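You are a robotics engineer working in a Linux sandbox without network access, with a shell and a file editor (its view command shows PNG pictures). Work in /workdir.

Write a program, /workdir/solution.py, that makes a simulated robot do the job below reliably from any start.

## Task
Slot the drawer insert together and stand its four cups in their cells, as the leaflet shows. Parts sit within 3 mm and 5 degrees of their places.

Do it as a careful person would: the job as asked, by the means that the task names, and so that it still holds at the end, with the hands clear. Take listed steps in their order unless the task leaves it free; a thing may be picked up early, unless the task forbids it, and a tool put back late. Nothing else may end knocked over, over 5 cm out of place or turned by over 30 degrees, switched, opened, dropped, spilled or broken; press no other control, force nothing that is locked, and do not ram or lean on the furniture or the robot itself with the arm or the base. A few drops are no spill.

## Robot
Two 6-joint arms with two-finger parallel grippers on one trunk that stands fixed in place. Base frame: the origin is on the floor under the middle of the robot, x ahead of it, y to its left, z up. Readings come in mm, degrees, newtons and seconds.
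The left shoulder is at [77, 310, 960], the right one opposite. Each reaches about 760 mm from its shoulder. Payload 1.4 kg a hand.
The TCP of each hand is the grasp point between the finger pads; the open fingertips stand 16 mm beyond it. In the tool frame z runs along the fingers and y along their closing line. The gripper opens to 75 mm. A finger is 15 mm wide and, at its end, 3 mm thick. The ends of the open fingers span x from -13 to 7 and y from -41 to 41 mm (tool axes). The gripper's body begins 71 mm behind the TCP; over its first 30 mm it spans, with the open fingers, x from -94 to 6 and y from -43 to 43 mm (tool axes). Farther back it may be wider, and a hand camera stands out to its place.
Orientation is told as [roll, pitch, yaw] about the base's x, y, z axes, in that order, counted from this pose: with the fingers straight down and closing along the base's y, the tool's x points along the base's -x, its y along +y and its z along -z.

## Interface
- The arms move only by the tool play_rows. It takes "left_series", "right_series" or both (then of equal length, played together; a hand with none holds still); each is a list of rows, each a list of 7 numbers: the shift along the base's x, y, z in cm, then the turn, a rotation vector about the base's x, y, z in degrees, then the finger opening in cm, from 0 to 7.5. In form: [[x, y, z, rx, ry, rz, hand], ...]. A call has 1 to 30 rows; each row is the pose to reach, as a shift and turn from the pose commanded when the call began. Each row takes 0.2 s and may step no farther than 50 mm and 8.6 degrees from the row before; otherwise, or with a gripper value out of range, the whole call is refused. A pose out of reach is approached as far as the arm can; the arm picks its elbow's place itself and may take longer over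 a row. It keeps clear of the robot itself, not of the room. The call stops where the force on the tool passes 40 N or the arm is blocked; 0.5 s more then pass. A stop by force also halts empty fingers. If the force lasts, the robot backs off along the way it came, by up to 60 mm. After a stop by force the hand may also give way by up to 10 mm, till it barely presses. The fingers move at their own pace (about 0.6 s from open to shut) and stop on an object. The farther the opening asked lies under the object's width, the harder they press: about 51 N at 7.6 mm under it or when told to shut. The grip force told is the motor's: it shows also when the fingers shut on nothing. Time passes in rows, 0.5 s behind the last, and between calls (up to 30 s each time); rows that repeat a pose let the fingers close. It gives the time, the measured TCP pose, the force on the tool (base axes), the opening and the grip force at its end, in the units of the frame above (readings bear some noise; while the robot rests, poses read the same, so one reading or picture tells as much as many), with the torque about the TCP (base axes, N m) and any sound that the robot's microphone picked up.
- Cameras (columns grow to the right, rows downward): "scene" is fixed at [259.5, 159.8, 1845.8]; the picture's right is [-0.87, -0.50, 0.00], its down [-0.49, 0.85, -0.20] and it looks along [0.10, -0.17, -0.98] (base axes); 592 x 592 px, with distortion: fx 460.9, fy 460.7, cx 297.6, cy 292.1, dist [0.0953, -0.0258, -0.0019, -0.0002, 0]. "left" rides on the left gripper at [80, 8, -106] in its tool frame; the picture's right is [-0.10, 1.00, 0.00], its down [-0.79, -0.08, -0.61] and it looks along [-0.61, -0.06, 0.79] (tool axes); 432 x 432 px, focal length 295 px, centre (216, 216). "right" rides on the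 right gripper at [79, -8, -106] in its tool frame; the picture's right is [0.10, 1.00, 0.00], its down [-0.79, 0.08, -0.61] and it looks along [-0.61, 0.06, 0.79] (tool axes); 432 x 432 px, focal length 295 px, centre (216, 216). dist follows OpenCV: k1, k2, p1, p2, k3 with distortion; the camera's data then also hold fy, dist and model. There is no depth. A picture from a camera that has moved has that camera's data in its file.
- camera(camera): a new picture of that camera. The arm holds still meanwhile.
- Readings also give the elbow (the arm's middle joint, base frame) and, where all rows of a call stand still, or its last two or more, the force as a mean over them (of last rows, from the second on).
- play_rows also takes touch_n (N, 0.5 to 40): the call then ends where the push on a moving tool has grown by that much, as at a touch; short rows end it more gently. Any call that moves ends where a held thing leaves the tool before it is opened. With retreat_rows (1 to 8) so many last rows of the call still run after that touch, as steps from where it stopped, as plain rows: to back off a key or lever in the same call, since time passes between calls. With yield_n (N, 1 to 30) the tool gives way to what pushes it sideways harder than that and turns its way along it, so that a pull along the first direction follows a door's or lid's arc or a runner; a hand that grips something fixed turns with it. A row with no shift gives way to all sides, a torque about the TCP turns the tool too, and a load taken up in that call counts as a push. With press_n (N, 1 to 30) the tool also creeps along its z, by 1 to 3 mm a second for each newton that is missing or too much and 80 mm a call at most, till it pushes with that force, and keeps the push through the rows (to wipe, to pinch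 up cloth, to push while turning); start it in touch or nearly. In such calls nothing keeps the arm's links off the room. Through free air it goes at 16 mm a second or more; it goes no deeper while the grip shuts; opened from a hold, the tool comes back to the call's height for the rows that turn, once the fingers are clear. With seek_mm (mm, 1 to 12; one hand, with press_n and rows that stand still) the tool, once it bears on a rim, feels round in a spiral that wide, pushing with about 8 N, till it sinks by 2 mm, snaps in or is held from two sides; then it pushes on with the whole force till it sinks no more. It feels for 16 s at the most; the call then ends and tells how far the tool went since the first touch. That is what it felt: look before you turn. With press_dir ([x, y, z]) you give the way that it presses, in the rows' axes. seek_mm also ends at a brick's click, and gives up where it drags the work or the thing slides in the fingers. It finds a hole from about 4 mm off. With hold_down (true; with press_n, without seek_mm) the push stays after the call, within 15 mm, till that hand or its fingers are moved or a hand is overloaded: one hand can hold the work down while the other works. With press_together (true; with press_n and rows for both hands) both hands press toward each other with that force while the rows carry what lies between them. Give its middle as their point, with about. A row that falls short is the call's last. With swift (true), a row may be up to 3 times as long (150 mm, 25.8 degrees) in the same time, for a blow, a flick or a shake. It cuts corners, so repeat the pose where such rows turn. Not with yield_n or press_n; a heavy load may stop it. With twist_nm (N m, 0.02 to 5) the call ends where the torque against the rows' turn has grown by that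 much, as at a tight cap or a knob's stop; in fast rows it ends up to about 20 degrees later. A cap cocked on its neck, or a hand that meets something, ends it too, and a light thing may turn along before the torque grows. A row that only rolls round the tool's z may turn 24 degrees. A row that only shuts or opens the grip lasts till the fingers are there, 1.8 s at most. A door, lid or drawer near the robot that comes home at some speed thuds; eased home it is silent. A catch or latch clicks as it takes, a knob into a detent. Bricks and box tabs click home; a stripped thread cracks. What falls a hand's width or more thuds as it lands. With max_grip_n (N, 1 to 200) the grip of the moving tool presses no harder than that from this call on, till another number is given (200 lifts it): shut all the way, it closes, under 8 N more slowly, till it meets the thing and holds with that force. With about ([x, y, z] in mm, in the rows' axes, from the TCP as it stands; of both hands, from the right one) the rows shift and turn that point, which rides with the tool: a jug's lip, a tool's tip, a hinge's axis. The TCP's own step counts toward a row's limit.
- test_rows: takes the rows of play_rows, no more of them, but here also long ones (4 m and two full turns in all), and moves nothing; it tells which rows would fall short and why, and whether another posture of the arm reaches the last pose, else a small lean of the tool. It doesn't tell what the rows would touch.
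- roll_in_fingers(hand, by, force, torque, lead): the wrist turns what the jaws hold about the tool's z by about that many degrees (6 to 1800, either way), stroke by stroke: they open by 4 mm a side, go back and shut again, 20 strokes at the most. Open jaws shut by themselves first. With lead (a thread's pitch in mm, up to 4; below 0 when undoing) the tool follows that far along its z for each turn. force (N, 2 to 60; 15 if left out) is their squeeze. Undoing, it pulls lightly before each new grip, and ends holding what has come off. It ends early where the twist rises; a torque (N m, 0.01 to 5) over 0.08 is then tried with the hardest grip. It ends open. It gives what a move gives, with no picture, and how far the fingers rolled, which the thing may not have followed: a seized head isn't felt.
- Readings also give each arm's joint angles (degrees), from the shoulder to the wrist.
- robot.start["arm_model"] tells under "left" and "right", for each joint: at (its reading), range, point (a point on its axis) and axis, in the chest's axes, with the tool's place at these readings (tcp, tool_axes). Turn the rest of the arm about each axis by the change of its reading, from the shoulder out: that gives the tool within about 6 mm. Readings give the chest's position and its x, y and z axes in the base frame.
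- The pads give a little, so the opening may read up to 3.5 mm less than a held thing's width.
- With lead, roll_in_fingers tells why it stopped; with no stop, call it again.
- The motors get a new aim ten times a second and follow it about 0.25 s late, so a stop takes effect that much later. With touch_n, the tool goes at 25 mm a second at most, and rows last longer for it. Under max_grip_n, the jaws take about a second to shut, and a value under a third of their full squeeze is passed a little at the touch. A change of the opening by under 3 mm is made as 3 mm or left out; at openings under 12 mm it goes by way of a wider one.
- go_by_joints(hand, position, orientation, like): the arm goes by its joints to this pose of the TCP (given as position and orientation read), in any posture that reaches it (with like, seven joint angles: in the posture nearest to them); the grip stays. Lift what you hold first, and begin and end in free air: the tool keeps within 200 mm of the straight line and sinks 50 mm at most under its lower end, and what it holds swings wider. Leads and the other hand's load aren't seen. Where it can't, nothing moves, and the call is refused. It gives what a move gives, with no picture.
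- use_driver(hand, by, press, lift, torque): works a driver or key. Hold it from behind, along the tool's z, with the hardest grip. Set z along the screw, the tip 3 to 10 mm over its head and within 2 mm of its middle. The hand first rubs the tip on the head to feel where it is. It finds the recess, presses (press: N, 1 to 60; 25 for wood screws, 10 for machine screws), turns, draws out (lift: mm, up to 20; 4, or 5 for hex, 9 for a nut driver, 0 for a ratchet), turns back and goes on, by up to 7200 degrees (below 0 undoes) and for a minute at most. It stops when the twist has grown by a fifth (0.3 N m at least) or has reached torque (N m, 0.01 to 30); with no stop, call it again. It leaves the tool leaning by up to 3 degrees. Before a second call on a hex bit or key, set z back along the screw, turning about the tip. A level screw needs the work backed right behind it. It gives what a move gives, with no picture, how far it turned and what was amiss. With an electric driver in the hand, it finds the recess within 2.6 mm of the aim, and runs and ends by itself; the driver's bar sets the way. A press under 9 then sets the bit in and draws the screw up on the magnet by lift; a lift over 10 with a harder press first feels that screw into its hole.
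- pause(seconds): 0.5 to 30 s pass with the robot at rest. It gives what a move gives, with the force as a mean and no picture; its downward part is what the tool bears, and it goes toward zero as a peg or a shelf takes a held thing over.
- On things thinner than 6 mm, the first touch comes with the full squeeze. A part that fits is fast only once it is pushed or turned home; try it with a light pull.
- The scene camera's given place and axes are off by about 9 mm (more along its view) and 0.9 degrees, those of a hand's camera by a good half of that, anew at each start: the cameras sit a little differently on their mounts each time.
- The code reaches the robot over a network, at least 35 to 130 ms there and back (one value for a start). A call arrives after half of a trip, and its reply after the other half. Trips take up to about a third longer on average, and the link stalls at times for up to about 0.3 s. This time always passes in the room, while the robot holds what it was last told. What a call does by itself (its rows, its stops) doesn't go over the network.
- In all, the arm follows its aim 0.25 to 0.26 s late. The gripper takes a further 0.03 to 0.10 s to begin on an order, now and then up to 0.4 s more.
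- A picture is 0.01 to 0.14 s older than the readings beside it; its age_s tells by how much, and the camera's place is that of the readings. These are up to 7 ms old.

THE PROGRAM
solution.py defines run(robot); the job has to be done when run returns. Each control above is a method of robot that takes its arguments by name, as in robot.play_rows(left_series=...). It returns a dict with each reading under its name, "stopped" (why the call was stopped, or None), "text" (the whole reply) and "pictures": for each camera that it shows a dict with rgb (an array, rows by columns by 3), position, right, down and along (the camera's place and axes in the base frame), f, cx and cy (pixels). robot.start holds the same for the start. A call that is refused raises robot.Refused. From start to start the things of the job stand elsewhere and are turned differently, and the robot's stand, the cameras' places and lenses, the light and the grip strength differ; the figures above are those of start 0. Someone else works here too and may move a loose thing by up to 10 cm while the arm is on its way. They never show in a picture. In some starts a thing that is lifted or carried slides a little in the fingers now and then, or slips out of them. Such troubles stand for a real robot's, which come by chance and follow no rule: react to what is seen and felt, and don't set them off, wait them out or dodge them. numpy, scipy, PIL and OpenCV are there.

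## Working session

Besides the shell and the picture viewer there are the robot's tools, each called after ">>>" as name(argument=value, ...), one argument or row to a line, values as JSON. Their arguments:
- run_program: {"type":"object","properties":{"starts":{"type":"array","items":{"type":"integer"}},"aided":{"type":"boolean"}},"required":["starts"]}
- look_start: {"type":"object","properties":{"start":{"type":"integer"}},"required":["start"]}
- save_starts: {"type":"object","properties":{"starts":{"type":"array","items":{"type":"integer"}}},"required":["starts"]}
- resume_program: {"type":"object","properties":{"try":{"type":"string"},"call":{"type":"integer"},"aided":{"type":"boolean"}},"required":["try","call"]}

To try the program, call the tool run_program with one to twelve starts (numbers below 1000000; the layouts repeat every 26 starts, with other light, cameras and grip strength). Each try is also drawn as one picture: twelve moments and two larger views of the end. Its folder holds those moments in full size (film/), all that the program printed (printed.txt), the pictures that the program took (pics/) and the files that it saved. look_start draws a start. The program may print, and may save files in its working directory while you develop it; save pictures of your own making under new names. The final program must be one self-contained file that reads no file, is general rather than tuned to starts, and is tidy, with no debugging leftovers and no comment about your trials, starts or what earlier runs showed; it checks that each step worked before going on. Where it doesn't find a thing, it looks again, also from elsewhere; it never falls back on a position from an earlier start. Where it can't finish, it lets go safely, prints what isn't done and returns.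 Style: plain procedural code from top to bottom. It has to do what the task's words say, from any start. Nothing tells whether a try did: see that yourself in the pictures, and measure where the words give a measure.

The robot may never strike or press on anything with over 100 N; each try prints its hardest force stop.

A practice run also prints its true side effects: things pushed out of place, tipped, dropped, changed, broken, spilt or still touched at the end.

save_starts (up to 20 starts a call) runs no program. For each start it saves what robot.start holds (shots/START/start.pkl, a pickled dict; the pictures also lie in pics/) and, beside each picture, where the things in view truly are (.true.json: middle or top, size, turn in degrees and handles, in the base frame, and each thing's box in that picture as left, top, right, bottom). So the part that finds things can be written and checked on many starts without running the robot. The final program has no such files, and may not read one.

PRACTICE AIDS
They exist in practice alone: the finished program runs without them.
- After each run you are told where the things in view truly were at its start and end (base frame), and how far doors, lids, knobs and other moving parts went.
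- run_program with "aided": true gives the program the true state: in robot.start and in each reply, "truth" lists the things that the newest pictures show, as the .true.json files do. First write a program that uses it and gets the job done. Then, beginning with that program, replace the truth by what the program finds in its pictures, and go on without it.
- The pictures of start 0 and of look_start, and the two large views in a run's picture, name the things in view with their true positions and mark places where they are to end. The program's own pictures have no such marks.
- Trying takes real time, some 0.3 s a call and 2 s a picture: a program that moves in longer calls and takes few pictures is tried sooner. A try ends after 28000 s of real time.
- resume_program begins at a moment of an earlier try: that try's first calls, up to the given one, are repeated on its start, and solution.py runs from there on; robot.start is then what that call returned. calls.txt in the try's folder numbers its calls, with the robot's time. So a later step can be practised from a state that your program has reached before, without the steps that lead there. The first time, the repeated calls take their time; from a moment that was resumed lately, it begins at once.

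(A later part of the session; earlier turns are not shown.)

>>> run_program(
  starts=[107,108,109,110,117,119,120,121,122,125,127,128],
  aided=true,
)

```text
start 107: the program ran to its end; ended at 893 s after 607 calls; force stops 0; side effects: none; picture: runs/015_start107/film.png
truly, at the start (base frame, mm): insert frame middle [499.0, -97.0, 768.0], turned -93.0 degrees; short divider middle [525.0, 179.0, 765.0], turned 0.0 degrees; short divider middle [525.0, 111.0, 765.0], turned 0.0 degrees; long divider middle [525.0, 213.0, 765.0], turned 0.0 degrees; long divider middle [525.0, 145.0, 765.0], turned 0.0 degrees; long divider middle [525.0, 77.0, 765.0], turned 0.0 degrees; walnut rest bar middle [525.0, -260.0, 757.0], turned 0.0 degrees; teal insert cup middle [689.0, -347.0, 773.0], turned 77.0 degrees; white insert cup middle [354.0, -297.0, 773.0], turned -14.0 degrees; white insert cup middle [517.0, -360.0, 773.0], turned -175.0 degrees; teal insert cup middle [410.0, -392.0, 773.0], turned 84.0 degrees; brown mailer left inner wall middle [490.0, -498.0, 741.0], turned to 0.0 degrees (shut 90.0, open 0.0); brown mailer left front ear middle [397.0, -578.0, 741.0], turned to -0.0 degrees (shut 90.0, open 0.0); brown mailer left wall top middle [490.0, -533.0, 741.0], turned to 0.0 degrees (shut 90.0, open 0.0); brown mailer left outer wall middle [490.0, -569.0, 741.0], turned to 0.0 degrees (shut 90.0, open 0.0)
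truly, at the end (base frame, mm): insert frame middle [473.0, -93.0, 768.0], turned -91.0 degrees; short divider middle [488.0, -93.0, 771.0], turned -91.0 degrees; short divider middle [551.0, -95.0, 771.0], turned -91.0 degrees; long divider middle [474.0, -33.0, 771.0], turned -1.0 degrees; long divider middle [473.0, -93.0, 771.0], turned -1.0 degrees; long divider middle [471.0, -153.0, 771.0], turned -1.0 degrees; walnut rest bar middle [403.0, -91.0, 789.0], turned 88.0 degrees; teal insert cup middle [519.0, -185.0, 779.0], turned 89.0 degrees; white insert cup middle [582.0, -126.0, 779.0], turned -1.0 degrees; white insert cup middle [520.0, -64.0, 779.0], turned 179.0 degrees; teal insert cup middle [585.0, -4.0, 779.0], turned 89.0 degrees; brown mailer left front ear middle [397.0, -578.0, 741.0], turned to -0.0 degrees (shut 90.0, open 0.0); brown mailer left inner wall middle [490.0, -498.0, 741.0], turned to 0.0 degrees (shut 90.0, open 0.0); brown mailer left wall top middle [490.0, -533.0, 741.0], turned to 0.0 degrees (shut 90.0, open 0.0); brown mailer left outer wall middle [490.0, -569.0, 741.0], turned to 0.0 degrees (shut 90.0, open 0.0); brown mailer front wall middle [396.0, -700.0, 741.0], turned to 0.0 degrees (shut 90.0, open 0.0)
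truly, parts that move: brown mailer left inner wall turns from 90 (shut) to 0 (open) degrees: 0 at the start, 0 to 0 on the way, 0 at the end; brown mailer left front ear turns from 90 (shut) to 0 (open) degrees: -0 at the start, -0 to -0 on the way, -0 at the end; brown mailer left wall top turns from 90 (shut) to 0 (open) degrees: 0 at the start, 0 to 0 on the way, 0 at the end; brown mailer left outer wall turns from 90 (shut) to 0 (open) degrees: 0 at the start, 0 to 0 on the way, 0 at the end; brown mailer left back ear turns from 90 (shut) to 0 (open) degrees: 0 at the start, 0 to 0 on the way, 0 at the end; brown mailer front wall turns from 90 (shut) to 0 (open) degrees: 0 at the start, 0 to 0 on the way, 0 at the end; brown mailer left lid wing turns from 90 (shut) to 0 (open) degrees: 0 at the start, 0 to 0 on the way, 0 at the end
All dividers, the bar and the cups are in their places.

start 108: the program ran to its end; ended at 934 s after 611 calls; force stops 0; side effects: none; picture: runs/015_start108/film.png
truly, at the start (base frame, mm): insert frame middle [495.0, -7.0, 768.0], turned -91.0 degrees; short divider middle [525.0, 279.0, 765.0], turned 0.0 degrees; short divider middle [525.0, 211.0, 765.0], turned 0.0 degrees; long divider middle [525.0, 313.0, 765.0], turned 0.0 degrees; long divider middle [525.0, 245.0, 765.0], turned 0.0 degrees; long divider middle [525.0, 177.0, 765.0], turned 0.0 degrees; walnut rest bar middle [525.0, -160.0, 757.0], turned 0.0 degrees; teal insert cup middle [592.0, -213.0, 773.0], turned -4.0 degrees; white insert cup middle [416.0, -228.0, 773.0], turned -72.0 degrees; white insert cup middle [388.0, -334.0, 773.0], turned -162.0 degrees; teal insert cup middle [644.0, -296.0, 773.0], turned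 139.0 degrees; brown mailer left front ear middle [397.0, -478.0, 741.0], turned to -0.0 degrees (shut 90.0, open 0.0); brown mailer front wall middle [396.0, -600.0, 741.0], turned to 0.0 degrees (shut 90.0, open 0.0); brown mailer left outer wall middle [490.0, -469.0, 741.0], turned to 0.0 degrees (shut 90.0, open 0.0); brown mailer left wall top middle [490.0, -433.0, 741.0], turned to 0.0 degrees (shut 90.0, open 0.0); brown mailer left inner wall middle [490.0, -398.0, 741.0], turned to 0.0 degrees (shut 90.0, open 0.0)
truly, at the end (base frame, mm): insert frame middle [470.0, 7.0, 768.0], turned -90.0 degrees; short divider middle [485.0, 7.0, 771.0], turned -90.0 degrees; short divider middle [548.0, 7.0, 771.0], turned -90.0 degrees; long divider middle [470.0, 68.0, 771.0], turned 0.0 degrees; long divider middle [470.0, 7.0, 771.0], turned 0.0 degrees; long divider middle [470.0, -53.0, 771.0], turned 0.0 degrees; walnut rest bar middle [400.0, 7.0, 789.0], turned 90.0 degrees; teal insert cup middle [582.0, 98.0, 779.0], turned 90.0 degrees; white insert cup middle [516.0, 37.0, 779.0], turned -90.0 degrees; white insert cup middle [579.0, -23.0, 779.0], turned -180.0 degrees; teal insert cup middle [517.0, -84.0, 779.0], turned -180.0 degrees; brown mailer left front ear middle [397.0, -478.0, 741.0], turned to -0.0 degrees (shut 90.0, open 0.0); brown mailer front wall middle [396.0, -600.0, 741.0], turned to 0.0 degrees (shut 90.0, open 0.0); brown mailer left wall top middle [490.0, -433.0, 741.0], turned to 0.0 degrees (shut 90.0, open 0.0); brown mailer left outer wall middle [490.0, -469.0, 741.0], turned to 0.0 degrees (shut 90.0, open 0.0); brown mailer left inner wall middle [490.0, -398.0, 741.0], turned to 0.0 degrees (shut 90.0, open 0.0)
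truly, parts that move: brown mailer left front ear turns from 90 (shut) to 0 (open) degrees: -0 at the start, -0 to -0 on the way, -0 at the end; brown mailer front wall turns from 90 (shut) to 0 (open) degrees: 0 at the start, 0 to 0 on the way, 0 at the end; brown mailer left outer wall turns from 90 (shut) to 0 (open) degrees: 0 at the start, 0 to 0 on the way, 0 at the end; brown mailer left wall top turns from 90 (shut) to 0 (open) degrees: 0 at the start, 0 to 0 on the way, 0 at the end; brown mailer left inner wall turns from 90 (shut) to 0 (open) degrees: 0 at the start, 0 to 0 on the way, 0 at the end; brown mailer left back ear turns from 90 (shut) to 0 (open) degrees: 0 at the start, 0 to 0 on the way, 0 at the end; brown mailer left lid wing turns from 90 (shut) to 0 (open) degrees: 0 at the start, 0 to 0 on the way, 0 at the end
All dividers, the bar and the cups are in their places.

start 109: the program ran to its end; ended at 845 s after 580 calls; force stops 0; side effects: none; picture: runs/015_start109/film.png
truly, at the start (base frame, mm): insert frame middle [508.0, 65.0, 768.0], turned -87.0 degrees; short divider middle [525.0, 329.0, 765.0], turned 0.0 degrees; short divider middle [525.0, 261.0, 765.0], turned 0.0 degrees; long divider middle [525.0, 363.0, 765.0], turned 0.0 degrees; long divider middle [525.0, 295.0, 765.0], turned 0.0 degrees; long divider middle [525.0, 227.0, 765.0], turned 0.0 degrees; walnut rest bar middle [525.0, -110.0, 757.0], turned 0.0 degrees; teal insert cup middle [588.0, -196.0, 773.0], turned 20.0 degrees; white insert cup middle [504.0, -230.0, 773.0], turned 84.0 degrees; white insert cup middle [703.0, -178.0, 773.0], turned 2.0 degrees; teal insert cup middle [383.0, -212.0, 773.0], turned 145.0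 degrees; brown mailer left front ear middle [397.0, -428.0, 741.0], turned to -0.0 degrees (shut 90.0, open 0.0); brown mailer front wall middle [396.0, -550.0, 741.0], turned to 0.0 degrees (shut 90.0, open 0.0); brown mailer left outer wall middle [490.0, -419.0, 741.0], turned to 0.0 degrees (shut 90.0, open 0.0); brown mailer left wall top middle [490.0, -383.0, 741.0], turned to 0.0 degrees (shut 90.0, open 0.0); brown mailer middle [490.0, -550.0, 741.0], turned -90.0 degrees
truly, at the end (base frame, mm): insert frame middle [485.0, 56.0, 768.0], turned -90.0 degrees; short divider middle [500.0, 56.0, 771.0], turned -90.0 degrees; short divider middle [563.0, 56.0, 771.0], turned -90.0 degrees; long divider middle [485.0, 117.0, 771.0], turned 0.0 degrees; long divider middle [485.0, 56.0, 771.0], turned 0.0 degrees; long divider middle [484.0, -4.0, 771.0], turned 0.0 degrees; walnut rest bar middle [415.0, 57.0, 789.0], turned 90.0 degrees; teal insert cup middle [532.0, -34.0, 779.0], turned 0.0 degrees; white insert cup middle [593.0, 26.0, 779.0], turned 90.0 degrees; white insert cup middle [530.0, 85.0, 779.0], turned 0.0 degrees; teal insert cup middle [597.0, 147.0, 779.0], turned 179.0 degrees; brown mailer left front ear middle [397.0, -428.0, 741.0], turned to -0.0 degrees (shut 90.0, open 0.0); brown mailer front wall middle [396.0, -550.0, 741.0], turned to 0.0 degrees (shut 90.0, open 0.0); brown mailer left outer wall middle [490.0, -419.0, 741.0], turned to 0.0 degrees (shut 90.0, open 0.0); brown mailer left wall top middle [490.0, -383.0, 741.0], turned to 0.0 degrees (shut 90.0, open 0.0); brown mailer left inner wall middle [490.0, -348.0, 741.0], turned to 0.0 degrees (shut 90.0, open 0.0)
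truly, parts that move: brown mailer left front ear turns from 90 (shut) to 0 (open) degrees: -0 at the start, -0 to -0 on the way, -0 at the end; brown mailer front wall turns from 90 (shut) to 0 (open) degrees: 0 at the start, 0 to 0 on the way, 0 at the end; brown mailer left outer wall turns from 90 (shut) to 0 (open) degrees: 0 at the start, 0 to 0 on the way, 0 at the end; brown mailer left wall top turns from 90 (shut) to 0 (open) degrees: 0 at the start, 0 to 0 on the way, 0 at the end; brown mailer left inner wall turns from 90 (shut) to 0 (open) degrees: 0 at the start, 0 to 0 on the way, 0 at the end; brown mailer left back ear turns from 90 (shut) to 0 (open) degrees: 0 at the start, 0 to 0 on the way, 0 at the end; brown mailer left lid wing turns from 90 (shut) to 0 (open) degrees: 0 at the start, 0 to 0 on the way, 0 at the end
All dividers, the bar and the cups are in their places.

start 110: the program ran to its end; ended at 904 s after 614 calls; force stops 0; side effects: none; picture: runs/015_start110/film.png
truly, at the start (base frame, mm): insert frame middle [487.0, 22.0, 768.0], turned -91.0 degrees; short divider middle [525.0, 279.0, 765.0], turned 0.0 degrees; short divider middle [525.0, 211.0, 765.0], turned 0.0 degrees; long divider middle [525.0, 313.0, 765.0], turned 0.0 degrees; long divider middle [525.0, 245.0, 765.0], turned 0.0 degrees; long divider middle [525.0, 177.0, 765.0], turned 0.0 degrees; walnut rest bar middle [525.0, -160.0, 757.0], turned 0.0 degrees; teal insert cup middle [618.0, -288.0, 773.0], turned -14.0 degrees; white insert cup middle [385.0, -282.0, 773.0], turned 46.0 degrees; white insert cup middle [725.0, -274.0, 773.0], turned 121.0 degrees; teal insert cup middle [491.0, -262.0, 773.0], turned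 -96.0 degrees; brown mailer left front ear middle [397.0, -478.0, 741.0], turned to -0.0 degrees (shut 90.0, open 0.0); brown mailer front wall middle [396.0, -600.0, 741.0], turned to 0.0 degrees (shut 90.0, open 0.0); brown mailer left outer wall middle [490.0, -469.0, 741.0], turned to 0.0 degrees (shut 90.0, open 0.0); brown mailer left wall top middle [490.0, -433.0, 741.0], turned to 0.0 degrees (shut 90.0, open 0.0); brown mailer left inner wall middle [490.0, -398.0, 741.0], turned to 0.0 degrees (shut 90.0, open 0.0)
truly, at the end (base frame, mm): insert frame middle [462.0, 9.0, 768.0], turned -90.0 degrees; short divider middle [478.0, 9.0, 771.0], turned -90.0 degrees; short divider middle [541.0, 10.0, 771.0], turned -90.0 degrees; long divider middle [463.0, 70.0, 771.0], turned 0.0 degrees; long divider middle [463.0, 9.0, 771.0], turned 0.0 degrees; long divider middle [463.0, -51.0, 771.0], turned 0.0 degrees; walnut rest bar middle [393.0, 9.0, 789.0], turned 90.0 degrees; teal insert cup middle [512.0, -82.0, 779.0], turned 0.0 degrees; white insert cup middle [572.0, -20.0, 779.0], turned 1.0 degrees; white insert cup middle [509.0, 40.0, 779.0], turned 91.0 degrees; teal insert cup middle [574.0, 100.0, 779.0], turned 1.0 degrees; brown mailer left front ear middle [397.0, -478.0, 741.0], turned to -0.0 degrees (shut 90.0, open 0.0); brown mailer front wall middle [396.0, -600.0, 741.0], turned to 0.0 degrees (shut 90.0, open 0.0); brown mailer left wall top middle [490.0, -433.0, 741.0], turned to 0.0 degrees (shut 90.0, open 0.0); brown mailer left outer wall middle [490.0, -469.0, 741.0], turned to 0.0 degrees (shut 90.0, open 0.0); brown mailer left inner wall middle [490.0, -398.0, 741.0], turned to 0.0 degrees (shut 90.0, open 0.0)
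truly, parts that move: brown mailer left front ear turns from 90 (shut) to 0 (open) degrees: -0 at the start, -0 to -0 on the way, -0 at the end; brown mailer front wall turns from 90 (shut) to 0 (open) degrees: 0 at the start, 0 to 0 on the way, 0 at the end; brown mailer left outer wall turns from 90 (shut) to 0 (open) degrees: 0 at the start, 0 to 0 on the way, 0 at the end; brown mailer left wall top turns from 90 (shut) to 0 (open) degrees: 0 at the start, 0 to 0 on the way, 0 at the end; brown mailer left inner wall turns from 90 (shut) to 0 (open) degrees: 0 at the start, 0 to 0 on the way, 0 at the end; brown mailer left back ear turns from 90 (shut) to 0 (open) degrees: 0 at the start, 0 to 0 on the way, 0 at the end; brown mailer left lid wing turns from 90 (shut) to 0 (open) degrees: 0 at the start, 0 to 0 on the way, 0 at the end
All dividers, the bar and the cups are in their places.

start 117: the program ran to its end; ended at 880 s after 575 calls; force stops 0; side effects: none; picture: runs/015_start117/film.png
truly, at the start (base frame, mm): insert frame middle [564.0, 3.0, 768.0], turned -89.0 degrees; short divider middle [525.0, 279.0, 765.0], turned 0.0 degrees; short divider middle [525.0, 211.0, 765.0], turned 0.0 degrees; long divider middle [525.0, 313.0, 765.0], turned 0.0 degrees; long divider middle [525.0, 245.0, 765.0], turned 0.0 degrees; long divider middle [525.0, 177.0, 765.0], turned 0.0 degrees; walnut rest bar middle [525.0, -160.0, 757.0], turned 0.0 degrees; teal insert cup middle [625.0, -246.0, 773.0], turned 96.0 degrees; white insert cup middle [505.0, -262.0, 773.0], turned 91.0 degrees; white insert cup middle [722.0, -318.0, 773.0], turned 51.0 degrees; teal insert cup middle [358.0, -278.0, 773.0], turned -93.0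 degrees; brown mailer left front ear middle [397.0, -478.0, 741.0], turned to -0.0 degrees (shut 90.0, open 0.0); brown mailer front wall middle [396.0, -600.0, 741.0], turned to 0.0 degrees (shut 90.0, open 0.0); brown mailer left outer wall middle [490.0, -469.0, 741.0], turned to 0.0 degrees (shut 90.0, open 0.0); brown mailer left wall top middle [490.0, -433.0, 741.0], turned to 0.0 degrees (shut 90.0, open 0.0); brown mailer left inner wall middle [490.0, -398.0, 741.0], turned to 0.0 degrees (shut 90.0, open 0.0)
truly, at the end (base frame, mm): insert frame middle [542.0, 2.0, 768.0], turned -92.0 degrees; short divider middle [557.0, 1.0, 771.0], turned -93.0 degrees; short divider middle [620.0, -2.0, 771.0], turned -93.0 degrees; long divider middle [545.0, 62.0, 771.0], turned -3.0 degrees; long divider middle [542.0, 2.0, 771.0], turned -2.0 degrees; long divider middle [539.0, -59.0, 771.0], turned -3.0 degrees; walnut rest bar middle [473.0, 5.0, 789.0], turned 87.0 degrees; teal insert cup middle [586.0, -91.0, 779.0], turned 87.0 degrees; white insert cup middle [651.0, -34.0, 779.0], turned 87.0 degrees; white insert cup middle [590.0, 30.0, 779.0], turned 88.0 degrees; teal insert cup middle [658.0, 87.0, 779.0], turned -3.0 degrees; brown mailer left front ear middle [397.0, -478.0, 741.0], turned to -0.0 degrees (shut 90.0, open 0.0); brown mailer front wall middle [396.0, -600.0, 741.0], turned to 0.0 degrees (shut 90.0, open 0.0); brown mailer left wall top middle [490.0, -433.0, 741.0], turned to 0.0 degrees (shut 90.0, open 0.0); brown mailer left outer wall middle [490.0, -469.0, 741.0], turned to 0.0 degrees (shut 90.0, open 0.0); brown mailer left inner wall middle [490.0, -398.0, 741.0], turned to 0.0 degrees (shut 90.0, open 0.0)
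truly, parts that move: brown mailer left front ear turns from 90 (shut) to 0 (open) degrees: -0 at the start, -0 to -0 on the way, -0 at the end; brown mailer front wall turns from 90 (shut) to 0 (open) degrees: 0 at the start, 0 to 0 on the way, 0 at the end; brown mailer left outer wall turns from 90 (shut) to 0 (open) degrees: 0 at the start, 0 to 0 on the way, 0 at the end; brown mailer left wall top turns from 90 (shut) to 0 (open) degrees: 0 at the start, 0 to 0 on the way, 0 at the end; brown mailer left inner wall turns from 90 (shut) to 0 (open) degrees: 0 at the start, 0 to 0 on the way, 0 at the end; brown mailer left back ear turns from 90 (shut) to 0 (open) degrees: 0 at the start, 0 to 0 on the way, 0 at the end; brown mailer left lid wing turns from 90 (shut) to 0 (open) degrees: 0 at the start, 0 to 0 on the way, 0 at the end
All dividers, the bar and the cups are in their places.

start 119: the program ran to its end; ended at 905 s after 625 calls; force stops 0; side effects: none; picture: runs/015_start119/film.png
truly, at the start (base frame, mm): insert frame middle [490.0, 2.0, 768.0], turned -89.0 degrees; short divider middle [525.0, 279.0, 765.0], turned 0.0 degrees; short divider middle [525.0, 211.0, 765.0], turned 0.0 degrees; long divider middle [525.0, 313.0, 765.0], turned 0.0 degrees; long divider middle [525.0, 245.0, 765.0], turned 0.0 degrees; long divider middle [525.0, 177.0, 765.0], turned 0.0 degrees; walnut rest bar middle [525.0, -160.0, 757.0], turned 0.0 degrees; teal insert cup middle [699.0, -321.0, 773.0], turned 91.0 degrees; white insert cup middle [709.0, -219.0, 773.0], turned -13.0 degrees; white insert cup middle [524.0, -225.0, 773.0], turned 97.0 degrees; teal insert cup middle [599.0, -319.0, 773.0], turned 172.0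 degrees; brown mailer left front ear middle [397.0, -478.0, 741.0], turned to -0.0 degrees (shut 90.0, open 0.0); brown mailer front wall middle [396.0, -600.0, 741.0], turned to 0.0 degrees (shut 90.0, open 0.0); brown mailer left outer wall middle [490.0, -469.0, 741.0], turned to 0.0 degrees (shut 90.0, open 0.0); brown mailer left wall top middle [490.0, -433.0, 741.0], turned to 0.0 degrees (shut 90.0, open 0.0); brown mailer left inner wall middle [490.0, -398.0, 741.0], turned to 0.0 degrees (shut 90.0, open 0.0)
truly, at the end (base frame, mm): insert frame middle [468.0, 8.0, 768.0], turned -91.0 degrees; short divider middle [483.0, 8.0, 771.0], turned -91.0 degrees; short divider middle [546.0, 7.0, 771.0], turned -90.0 degrees; long divider middle [468.0, 68.0, 771.0], turned -1.0 degrees; long divider middle [467.0, 8.0, 771.0], turned -1.0 degrees; long divider middle [467.0, -53.0, 771.0], turned -1.0 degrees; walnut rest bar middle [397.0, 9.0, 789.0], turned 89.0 degrees; teal insert cup middle [516.0, -82.0, 779.0], turned 90.0 degrees; white insert cup middle [513.0, 37.0, 779.0], turned 0.0 degrees; white insert cup middle [576.0, -23.0, 779.0], turned 90.0 degrees; teal insert cup middle [577.0, 98.0, 779.0], turned 179.0 degrees; brown mailer left front ear middle [397.0, -478.0, 741.0], turned to -0.0 degrees (shut 90.0, open 0.0); brown mailer front wall middle [396.0, -600.0, 741.0], turned to 0.0 degrees (shut 90.0, open 0.0); brown mailer left wall top middle [490.0, -433.0, 741.0], turned to 0.0 degrees (shut 90.0, open 0.0); brown mailer left outer wall middle [490.0, -469.0, 741.0], turned to 0.0 degrees (shut 90.0, open 0.0); brown mailer left inner wall middle [490.0, -398.0, 741.0], turned to 0.0 degrees (shut 90.0, open 0.0)
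truly, parts that move: brown mailer left front ear turns from 90 (shut) to 0 (open) degrees: -0 at the start, -0 to -0 on the way, -0 at the end; brown mailer front wall turns from 90 (shut) to 0 (open) degrees: 0 at the start, 0 to 0 on the way, 0 at the end; brown mailer left outer wall turns from 90 (shut) to 0 (open) degrees: 0 at the start, 0 to 0 on the way, 0 at the end; brown mailer left wall top turns from 90 (shut) to 0 (open) degrees: 0 at the start, 0 to 0 on the way, 0 at the end; brown mailer left inner wall turns from 90 (shut) to 0 (open) degrees: 0 at the start, 0 to 0 on the way, 0 at the end; brown mailer left back ear turns from 90 (shut) to 0 (open) degrees: 0 at the start, 0 to 0 on the way, 0 at the end; brown mailer left lid wing turns from 90 (shut) to 0 (open) degrees: 0 at the start, 0 to 0 on the way, 0 at the end; brown mailer lid turns from 90 (shut) to 0 (open) degrees: -0 at the start, -0 to -0 on the way, -0 at the end
All dividers, the bar and the cups are in their places.

start 120: the program ran to its end; ended at 1051 s after 737 calls; force stops 0; side effects: none; picture: runs/015_start120/film.png
truly, at the start (base frame, mm): insert frame middle [509.0, -4.0, 768.0], turned -90.0 degrees; short divider middle [525.0, 279.0, 765.0], turned 0.0 degrees; short divider middle [525.0, 211.0, 765.0], turned 0.0 degrees; long divider middle [525.0, 313.0, 765.0], turned 0.0 degrees; long divider middle [525.0, 245.0, 765.0], turned 0.0 degrees; long divider middle [525.0, 177.0, 765.0], turned 0.0 degrees; walnut rest bar middle [525.0, -160.0, 757.0], turned 0.0 degrees; teal insert cup middle [556.0, -244.0, 773.0], turned -170.0 degrees; white insert cup middle [401.0, -217.0, 773.0], turned -109.0 degrees; white insert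 cup middle [473.0, -299.0, 773.0], turned -80.0 degrees; teal insert cup middle [384.0, -320.0, 773.0], turned -159.0 degrees; brown mailer left front ear middle [397.0, -478.0, 741.0], turned to -0.0 degrees (shut 90.0, open 0.0); brown mailer front wall middle [396.0, -600.0, 741.0], turned to 0.0 degrees (shut 90.0, open 0.0); brown mailer left outer wall middle [490.0, -469.0, 741.0], turned to 0.0 degrees (shut 90.0, open 0.0); brown mailer left wall top middle [490.0, -433.0, 741.0], turned to 0.0 degrees (shut 90.0, open 0.0); brown mailer left inner wall middle [490.0, -398.0, 741.0], turned to 0.0 degrees (shut 90.0, open 0.0)
truly, at the end (base frame, mm): insert frame middle [486.0, 9.0, 768.0], turned -91.0 degrees; short divider middle [501.0, 9.0, 771.0], turned -91.0 degrees; short divider middle [565.0, 8.0, 771.0], turned -91.0 degrees; long divider middle [488.0, 70.0, 771.0], turned -1.0 degrees; long divider middle [487.0, 9.0, 771.0], turned -1.0 degrees; long divider middle [485.0, -51.0, 771.0], turned -1.0 degrees; walnut rest bar middle [417.0, 10.0, 789.0], turned 89.0 degrees; teal insert cup middle [532.0, -82.0, 779.0], turned 179.0 degrees; white insert cup middle [593.0, -23.0, 779.0], turned -91.0 degrees; white insert cup middle [534.0, 37.0, 779.0], turned -91.0 degrees; teal insert cup middle [600.0, 98.0, 779.0], turned -91.0 degrees; brown mailer left front ear middle [397.0, -478.0, 741.0], turned to -0.0 degrees (shut 90.0, open 0.0); brown mailer front wall middle [396.0, -600.0, 741.0], turned to 0.0 degrees (shut 90.0, open 0.0); brown mailer left wall top middle [490.0, -433.0, 741.0], turned to 0.0 degrees (shut 90.0, open 0.0); brown mailer left outer wall middle [490.0, -469.0, 741.0], turned to 0.0 degrees (shut 90.0,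 open 0.0); brown mailer left inner wall middle [490.0, -398.0, 741.0], turned to 0.0 degrees (shut 90.0, open 0.0)
truly, parts that move: brown mailer left front ear turns from 90 (shut) to 0 (open) degrees: -0 at the start, -0 to -0 on the way, -0 at the end; brown mailer front wall turns from 90 (shut) to 0 (open) degrees: 0 at the start, 0 to 0 on the way, 0 at the end; brown mailer left outer wall turns from 90 (shut) to 0 (open) degrees: 0 at the start, 0 to 0 on the way, 0 at the end; brown mailer left wall top turns from 90 (shut) to 0 (open) degrees: 0 at the start, 0 to 0 on the way, 0 at the end; brown mailer left inner wall turns from 90 (shut) to 0 (open) degrees: 0 at the start, 0 to 0 on the way, 0 at the end; brown mailer left back ear turns from 90 (shut) to 0 (open) degrees: 0 at the start, 0 to 0 on the way, 0 at the end; brown mailer left lid wing turns from 90 (shut) to 0 (open) degrees: 0 at the start, 0 to 0 on the way, 0 at the end
All dividers, the bar and the cups are in their places.

start 121: the program ran to its end; ended at 566 s after 488 calls; force stops 0; side effects: none; picture: runs/015_start121/film.png
truly, at the start (base frame, mm): insert frame middle [530.0, -74.0, 768.0], turned -91.0 degrees; short divider middle [525.0, 179.0, 765.0], turned 0.0 degrees; short divider middle [525.0, 111.0, 765.0], turned 0.0 degrees; long divider middle [525.0, 213.0, 765.0], turned 0.0 degrees; long divider middle [525.0, 145.0, 765.0], turned 0.0 degrees; long divider middle [525.0, 77.0, 765.0], turned 0.0 degrees; walnut rest bar middle [525.0, -260.0, 757.0], turned 0.0 degrees; teal insert cup middle [691.0, -402.0, 773.0], turned 120.0 degrees; white insert cup middle [407.0, -323.0, 773.0], turned -90.0 degrees; white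 insert cup middle [660.0, -315.0, 773.0], turned -114.0 degrees; teal insert cup middle [550.0, -339.0, 773.0], turned -91.0 degrees; brown mailer left front ear middle [397.0, -578.0, 741.0], turned to -0.0 degrees (shut 90.0, open 0.0); brown mailer front wall middle [396.0, -700.0, 741.0], turned to 0.0 degrees (shut 90.0, open 0.0); brown mailer left inner wall middle [490.0, -498.0, 741.0], turned to 0.0 degrees (shut 90.0, open 0.0); brown mailer left wall top middle [490.0, -533.0, 741.0], turned to 0.0 degrees (shut 90.0, open 0.0); brown mailer left outer wall middle [490.0, -569.0, 741.0], turned to 0.0 degrees (shut 90.0, open 0.0)
truly, at the end (base frame, mm): insert frame middle [508.0, -89.0, 768.0], turned -90.0 degrees; short divider middle [523.0, -89.0, 771.0], turned -90.0 degrees; short divider middle [586.0, -89.0, 771.0], turned -90.0 degrees; long divider middle [525.0, 213.0, 765.0], turned 0.0 degrees; long divider middle [525.0, 145.0, 765.0], turned 0.0 degrees; long divider middle [529.0, 76.0, 765.0], turned 0.0 degrees; walnut rest bar middle [525.0, -260.0, 757.0], turned 0.0 degrees; teal insert cup middle [691.0, -402.0, 773.0], turned 120.0 degrees; white insert cup middle [407.0, -323.0, 773.0], turned -90.0 degrees; white insert cup middle [660.0, -315.0, 773.0], turned -114.0 degrees; teal insert cup middle [550.0, -339.0, 773.0], turned -91.0 degrees; brown mailer left front ear middle [397.0, -578.0, 741.0], turned to -0.0 degrees (shut 90.0, open 0.0); brown mailer left inner wall middle [490.0, -498.0, 741.0], turned to 0.0 degrees (shut 90.0, open 0.0); brown mailer left wall top middle [490.0, -533.0, 741.0], turned to 0.0 degrees (shut 90.0, open 0.0); brown mailer left outer wall middle [490.0, -569.0, 741.0], turned to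 0.0 degrees (shut 90.0, open 0.0); brown mailer front wall middle [396.0, -700.0, 741.0], turned to 0.0 degrees (shut 90.0, open 0.0)
truly, parts that move: brown mailer left front ear turns from 90 (shut) to 0 (open) degrees: -0 at the start, -0 to -0 on the way, -0 at the end; brown mailer front wall turns from 90 (shut) to 0 (open) degrees: 0 at the start, 0 to 0 on the way, 0 at the end; brown mailer left inner wall turns from 90 (shut) to 0 (open) degrees: 0 at the start, 0 to 0 on the way, 0 at the end; brown mailer left wall top turns from 90 (shut) to 0 (open) degrees: 0 at the start, 0 to 0 on the way, 0 at the end; brown mailer left outer wall turns from 90 (shut) to 0 (open) degrees: 0 at the start, 0 to 0 on the way, 0 at the end; brown mailer left back ear turns from 90 (shut) to 0 (open) degrees: 0 at the start, 0 to 0 on the way, 0 at the end
Gave up: the long 1 does not go into its place.
Not in place: long 1, long 2, long 3, bar, teal cup 1, teal cup 2, white cup 1, white cup 2.

start 122: the program ran to its end; ended at 873 s after 632 calls; force stops 0; side effects: none; picture: runs/015_start122/film.png
truly, at the start (base frame, mm): insert frame middle [532.0, -44.0, 768.0], turned -96.0 degrees; short divider middle [525.0, 229.0, 765.0], turned 0.0 degrees; short divider middle [525.0, 161.0, 765.0], turned 0.0 degrees; long divider middle [525.0, 263.0, 765.0], turned 0.0 degrees; long divider middle [525.0, 195.0, 765.0], turned 0.0 degrees; long divider middle [525.0, 127.0, 765.0], turned 0.0 degrees; walnut rest bar middle [525.0, -210.0, 757.0], turned 0.0 degrees; teal insert cup middle [612.0, -389.0, 773.0], turned -93.0 degrees; white insert cup middle [399.0, -266.0, 773.0], turned 133.0 degrees; white insert cup middle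 [542.0, -284.0, 773.0], turned -88.0 degrees; teal insert cup middle [711.0, -236.0, 773.0], turned 171.0 degrees; brown mailer left front ear middle [397.0, -528.0, 741.0], turned to -0.0 degrees (shut 90.0, open 0.0); brown mailer front wall middle [396.0, -650.0, 741.0], turned to 0.0 degrees (shut 90.0, open 0.0); brown mailer left wall top middle [490.0, -483.0, 741.0], turned to 0.0 degrees (shut 90.0, open 0.0); brown mailer left outer wall middle [490.0, -519.0, 741.0], turned to 0.0 degrees (shut 90.0, open 0.0); brown mailer left inner wall middle [490.0, -448.0, 741.0], turned to 0.0 degrees (shut 90.0, open 0.0)
truly, at the end (base frame, mm): insert frame middle [507.0, -42.0, 768.0], turned -91.0 degrees; short divider middle [522.0, -42.0, 771.0], turned -91.0 degrees; short divider middle [585.0, -44.0, 771.0], turned -91.0 degrees; long divider middle [509.0, 18.0, 771.0], turned -1.0 degrees; long divider middle [507.0, -42.0, 771.0], turned -1.0 degrees; long divider middle [506.0, -102.0, 771.0], turned -1.0 degrees; walnut rest bar middle [437.0, -40.0, 789.0], turned 88.0 degrees; teal insert cup middle [621.0, 44.0, 779.0], turned -91.0 degrees; white insert cup middle [615.0, -75.0, 779.0], turned 89.0 degrees; white insert cup middle [553.0, -13.0, 779.0], turned -91.0 degrees; teal insert cup middle [554.0, -134.0, 779.0], turned 179.0 degrees; brown mailer left front ear middle [397.0, -528.0, 741.0], turned to -0.0 degrees (shut 90.0, open 0.0); brown mailer left inner wall middle [490.0, -448.0, 741.0], turned to 0.0 degrees (shut 90.0, open 0.0); brown mailer left wall top middle [490.0, -483.0, 741.0], turned to 0.0 degrees (shut 90.0, open 0.0); brown mailer left outer wall middle [490.0, -519.0, 741.0], turned to 0.0 degrees (shut 90.0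, open 0.0); brown mailer front wall middle [396.0, -650.0, 741.0], turned to 0.0 degrees (shut 90.0, open 0.0)
truly, parts that move: brown mailer left front ear turns from 90 (shut) to 0 (open) degrees: -0 at the start, -0 to -0 on the way, -0 at the end; brown mailer front wall turns from 90 (shut) to 0 (open) degrees: 0 at the start, 0 to 0 on the way, 0 at the end; brown mailer left wall top turns from 90 (shut) to 0 (open) degrees: 0 at the start, 0 to 0 on the way, 0 at the end; brown mailer left outer wall turns from 90 (shut) to 0 (open) degrees: 0 at the start, 0 to 0 on the way, 0 at the end; brown mailer left inner wall turns from 90 (shut) to 0 (open) degrees: 0 at the start, 0 to 0 on the way, 0 at the end; brown mailer left back ear turns from 90 (shut) to 0 (open) degrees: 0 at the start, 0 to 0 on the way, 0 at the end; brown mailer left lid wing turns from 90 (shut) to 0 (open) degrees: 0 at the start, 0 to 0 on the way, 0 at the end
All dividers, the bar and the cups are in their places.

start 125: the program ran to its end; ended at 1140 s after 777 calls; force stops 0; side effects: none; picture: runs/015_start125/film.png
truly, at the start (base frame, mm): insert frame middle [552.0, -92.0, 768.0], turned -93.0 degrees; short divider middle [525.0, 179.0, 765.0], turned 0.0 degrees; short divider middle [525.0, 111.0, 765.0], turned 0.0 degrees; long divider middle [525.0, 213.0, 765.0], turned 0.0 degrees; long divider middle [525.0, 145.0, 765.0], turned 0.0 degrees; long divider middle [525.0, 77.0, 765.0], turned 0.0 degrees; walnut rest bar middle [525.0, -260.0, 757.0], turned 0.0 degrees; teal insert cup middle [406.0, -383.0, 773.0], turned 12.0 degrees; white insert cup middle [675.0, -438.0, 773.0], turned 41.0 degrees; white insert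 cup middle [488.0, -336.0, 773.0], turned -89.0 degrees; teal insert cup middle [630.0, -318.0, 773.0], turned 59.0 degrees; brown mailer left inner wall middle [490.0, -498.0, 741.0], turned to 0.0 degrees (shut 90.0, open 0.0); brown mailer left wall top middle [490.0, -533.0, 741.0], turned to 0.0 degrees (shut 90.0, open 0.0); brown mailer left front ear middle [397.0, -578.0, 741.0], turned to -0.0 degrees (shut 90.0, open 0.0)
truly, at the end (base frame, mm): insert frame middle [559.0, -93.0, 768.0], turned -90.0 degrees; short divider middle [574.0, -93.0, 771.0], turned -89.0 degrees; short divider middle [637.0, -92.0, 771.0], turned -90.0 degrees; long divider middle [558.0, -32.0, 771.0], turned 0.0 degrees; long divider middle [558.0, -93.0, 771.0], turned 0.0 degrees; long divider middle [559.0, -153.0, 771.0], turned 0.0 degrees; walnut rest bar middle [488.0, -93.0, 789.0], turned 91.0 degrees; teal insert cup middle [668.0, -1.0, 779.0], turned 0.0 degrees; white insert cup middle [606.0, -61.0, 779.0], turned 90.0 degrees; white insert cup middle [669.0, -123.0, 779.0], turned -89.0 degrees; teal insert cup middle [608.0, -183.0, 779.0], turned 90.0 degrees; brown mailer left front ear middle [397.0, -578.0, 741.0], turned to -0.0 degrees (shut 90.0, open 0.0); brown mailer left inner wall middle [490.0, -498.0, 741.0], turned to 0.0 degrees (shut 90.0, open 0.0); brown mailer left wall top middle [490.0, -533.0, 741.0], turned to 0.0 degrees (shut 90.0, open 0.0); brown mailer left outer wall middle [490.0, -569.0, 741.0], turned to 0.0 degrees (shut 90.0, open 0.0); brown mailer front wall middle [396.0, -700.0, 741.0], turned to 0.0 degrees (shut 90.0, open 0.0)
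truly, parts that move: brown mailer left inner wall turns from 90 (shut) to 0 (open) degrees: 0 at the start, 0 to 0 on the way, 0 at the end; brown mailer left wall top turns from 90 (shut) to 0 (open) degrees: 0 at the start, 0 to 0 on the way, 0 at the end; brown mailer left front ear turns from 90 (shut) to 0 (open) degrees: -0 at the start, -0 to -0 on the way, -0 at the end; brown mailer left outer wall turns from 90 (shut) to 0 (open) degrees: 0 at the start, 0 to 0 on the way, 0 at the end; brown mailer left back ear turns from 90 (shut) to 0 (open) degrees: 0 at the start, 0 to 0 on the way, 0 at the end; brown mailer front wall turns from 90 (shut) to 0 (open) degrees: 0 at the start, 0 to 0 on the way, 0 at the end; brown mailer left lid wing turns from 90 (shut) to 0 (open) degrees: 0 at the start, 0 to 0 on the way, 0 at the end
All dividers, the bar and the cups are in their places.

start 127: the program ran to its end; ended at 772 s after 537 calls; force stops 0; side effects: none; picture: runs/015_start127/film.png
truly, at the start (base frame, mm): insert frame middle [540.0, 11.0, 768.0], turned -86.0 degrees; short divider middle [525.0, 279.0, 765.0], turned 0.0 degrees; short divider middle [525.0, 211.0, 765.0], turned 0.0 degrees; long divider middle [525.0, 313.0, 765.0], turned 0.0 degrees; long divider middle [525.0, 245.0, 765.0], turned 0.0 degrees; long divider middle [525.0, 177.0, 765.0], turned 0.0 degrees; walnut rest bar middle [525.0, -160.0, 757.0], turned 0.0 degrees; teal insert cup middle [366.0, -267.0, 773.0], turned 143.0 degrees; white insert cup middle [577.0, -251.0, 773.0], turned -19.0 degrees; white insert cup middle [703.0, -309.0, 773.0], turned -166.0 degrees; teal insert cup middle [474.0, -246.0, 773.0], turned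 110.0 degrees; brown mailer left front ear middle [397.0, -478.0, 741.0], turned to -0.0 degrees (shut 90.0, open 0.0); brown mailer front wall middle [396.0, -600.0, 741.0], turned to 0.0 degrees (shut 90.0, open 0.0); brown mailer left outer wall middle [490.0, -469.0, 741.0], turned to 0.0 degrees (shut 90.0, open 0.0); brown mailer left wall top middle [490.0, -433.0, 741.0], turned to 0.0 degrees (shut 90.0, open 0.0); brown mailer left inner wall middle [490.0, -398.0, 741.0], turned to 0.0 degrees (shut 90.0, open 0.0)
truly, at the end (base frame, mm): insert frame middle [518.0, 6.0, 768.0], turned -91.0 degrees; short divider middle [532.0, 5.0, 771.0], turned -91.0 degrees; short divider middle [595.0, 5.0, 771.0], turned -90.0 degrees; long divider middle [518.0, 66.0, 771.0], turned -1.0 degrees; long divider middle [517.0, 5.0, 771.0], turned 0.0 degrees; long divider middle [517.0, -55.0, 771.0], turned -1.0 degrees; walnut rest bar middle [447.0, 6.0, 789.0], turned 90.0 degrees; teal insert cup middle [631.0, 95.0, 779.0], turned 179.0 degrees; white insert cup middle [628.0, -26.0, 779.0], turned 0.0 degrees; white insert cup middle [565.0, 35.0, 779.0], turned 179.0 degrees; teal insert cup middle [565.0, -85.0, 779.0], turned 89.0 degrees; brown mailer left front ear middle [397.0, -478.0, 741.0], turned to -0.0 degrees (shut 90.0, open 0.0); brown mailer front wall middle [396.0, -600.0, 741.0], turned to 0.0 degrees (shut 90.0, open 0.0); brown mailer left wall top middle [490.0, -433.0, 741.0], turned to 0.0 degrees (shut 90.0, open 0.0); brown mailer left outer wall middle [490.0, -469.0, 741.0], turned to 0.0 degrees (shut 90.0, open 0.0); brown mailer left inner wall middle [490.0, -398.0, 741.0], turned to 0.0 degrees (shut 90.0, open 0.0)
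truly, parts that move: brown mailer left front ear turns from 90 (shut) to 0 (open) degrees: -0 at the start, -0 to -0 on the way, -0 at the end; brown mailer front wall turns from 90 (shut) to 0 (open) degrees: 0 at the start, 0 to 0 on the way, 0 at the end; brown mailer left outer wall turns from 90 (shut) to 0 (open) degrees: 0 at the start, 0 to 0 on the way, 0 at the end; brown mailer left wall top turns from 90 (shut) to 0 (open) degrees: 0 at the start, 0 to 0 on the way, 0 at the end; brown mailer left inner wall turns from 90 (shut) to 0 (open) degrees: 0 at the start, 0 to 0 on the way, 0 at the end; brown mailer left back ear turns from 90 (shut) to 0 (open) degrees: 0 at the start, 0 to 0 on the way, 0 at the end; brown mailer left lid wing turns from 90 (shut) to 0 (open) degrees: 0 at the start, 0 to 0 on the way, 0 at the end
All dividers, the bar and the cups are in their places.

start 128: the program ran to its end; ended at 843 s after 576 calls; force stops 0; side effects: none; picture: runs/015_start128/film.png
truly, at the start (base frame, mm): insert frame middle [519.0, 104.0, 768.0], turned -92.0 degrees; short divider middle [525.0, 379.0, 765.0], turned 0.0 degrees; short divider middle [525.0, 311.0, 765.0], turned 0.0 degrees; long divider middle [525.0, 413.0, 765.0], turned 0.0 degrees; long divider middle [525.0, 345.0, 765.0], turned 0.0 degrees; long divider middle [525.0, 277.0, 765.0], turned 0.0 degrees; walnut rest bar middle [525.0, -60.0, 757.0], turned 0.0 degrees; teal insert cup middle [593.0, -161.0, 773.0], turned 17.0 degrees; white insert cup middle [412.0, -131.0, 773.0], turned -79.0 degrees; white insert cup middle [503.0, -137.0, 773.0], turned 97.0 degrees; teal insert cup middle [387.0, -234.0, 773.0], turned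 -31.0 degrees; brown mailer left front ear middle [397.0, -378.0, 741.0], turned to -0.0 degrees (shut 90.0, open 0.0); brown mailer front wall middle [396.0, -500.0, 741.0], turned to 0.0 degrees (shut 90.0, open 0.0); brown mailer middle [490.0, -500.0, 741.0], turned -90.0 degrees; brown mailer right front ear middle [397.0, -623.0, 741.0], turned to -0.0 degrees (shut 90.0, open 0.0); brown mailer left outer wall middle [490.0, -369.0, 741.0], turned to 0.0 degrees (shut 90.0, open 0.0)
truly, at the end (base frame, mm): insert frame middle [496.0, 109.0, 768.0], turned -91.0 degrees; short divider middle [511.0, 108.0, 771.0], turned -91.0 degrees; short divider middle [574.0, 107.0, 771.0], turned -91.0 degrees; long divider middle [498.0, 169.0, 771.0], turned -1.0 degrees; long divider middle [496.0, 109.0, 771.0], turned -1.0 degrees; long divider middle [495.0, 48.0, 771.0], turned -1.0 degrees; walnut rest bar middle [426.0, 110.0, 789.0], turned 88.0 degrees; teal insert cup middle [543.0, 18.0, 779.0], turned -1.0 degrees; white insert cup middle [604.0, 77.0, 779.0], turned -1.0 degrees; white insert cup middle [542.0, 138.0, 779.0], turned 179.0 degrees; teal insert cup middle [610.0, 196.0, 779.0], turned -1.0 degrees; brown mailer front wall middle [396.0, -500.0, 741.0], turned to 0.0 degrees (shut 90.0, open 0.0); brown mailer left front ear middle [397.0, -378.0, 741.0], turned to -0.0 degrees (shut 90.0, open 0.0); brown mailer right front ear middle [397.0, -623.0, 741.0], turned to -0.0 degrees (shut 90.0, open 0.0); brown mailer middle [490.0, -500.0, 741.0], turned -90.0 degrees; brown mailer left outer wall middle [490.0, -369.0, 741.0], turned to 0.0 degrees (shut 90.0, open 0.0)
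truly, parts that move: brown mailer left front ear turns from 90 (shut) to 0 (open) degrees: -0 at the start, -0 to -0 on the way, -0 at the end; brown mailer front wall turns from 90 (shut) to 0 (open) degrees: 0 at the start, 0 to 0 on the way, 0 at the end; brown mailer right front ear turns from 90 (shut) to 0 (open) degrees: -0 at the start, -0 to -0 on the way, -0 at the end; brown mailer left outer wall turns from 90 (shut) to 0 (open) degrees: 0 at the start, 0 to 0 on the way, 0 at the end; brown mailer left inner wall turns from 90 (shut) to 0 (open) degrees: 0 at the start, 0 to 0 on the way, 0 at the end; brown mailer left wall top turns from 90 (shut) to 0 (open) degrees: 0 at the start, 0 to 0 on the way, 0 at the end; brown mailer left back ear turns from 90 (shut) to 0 (open) degrees: 0 at the start, 0 to 0 on the way, 0 at the end; brown mailer left lid wing turns from 90 (shut) to 0 (open) degrees: 0 at the start, 0 to 0 on the way, 0 at the end
All dividers, the bar and the cups are in their places.
```

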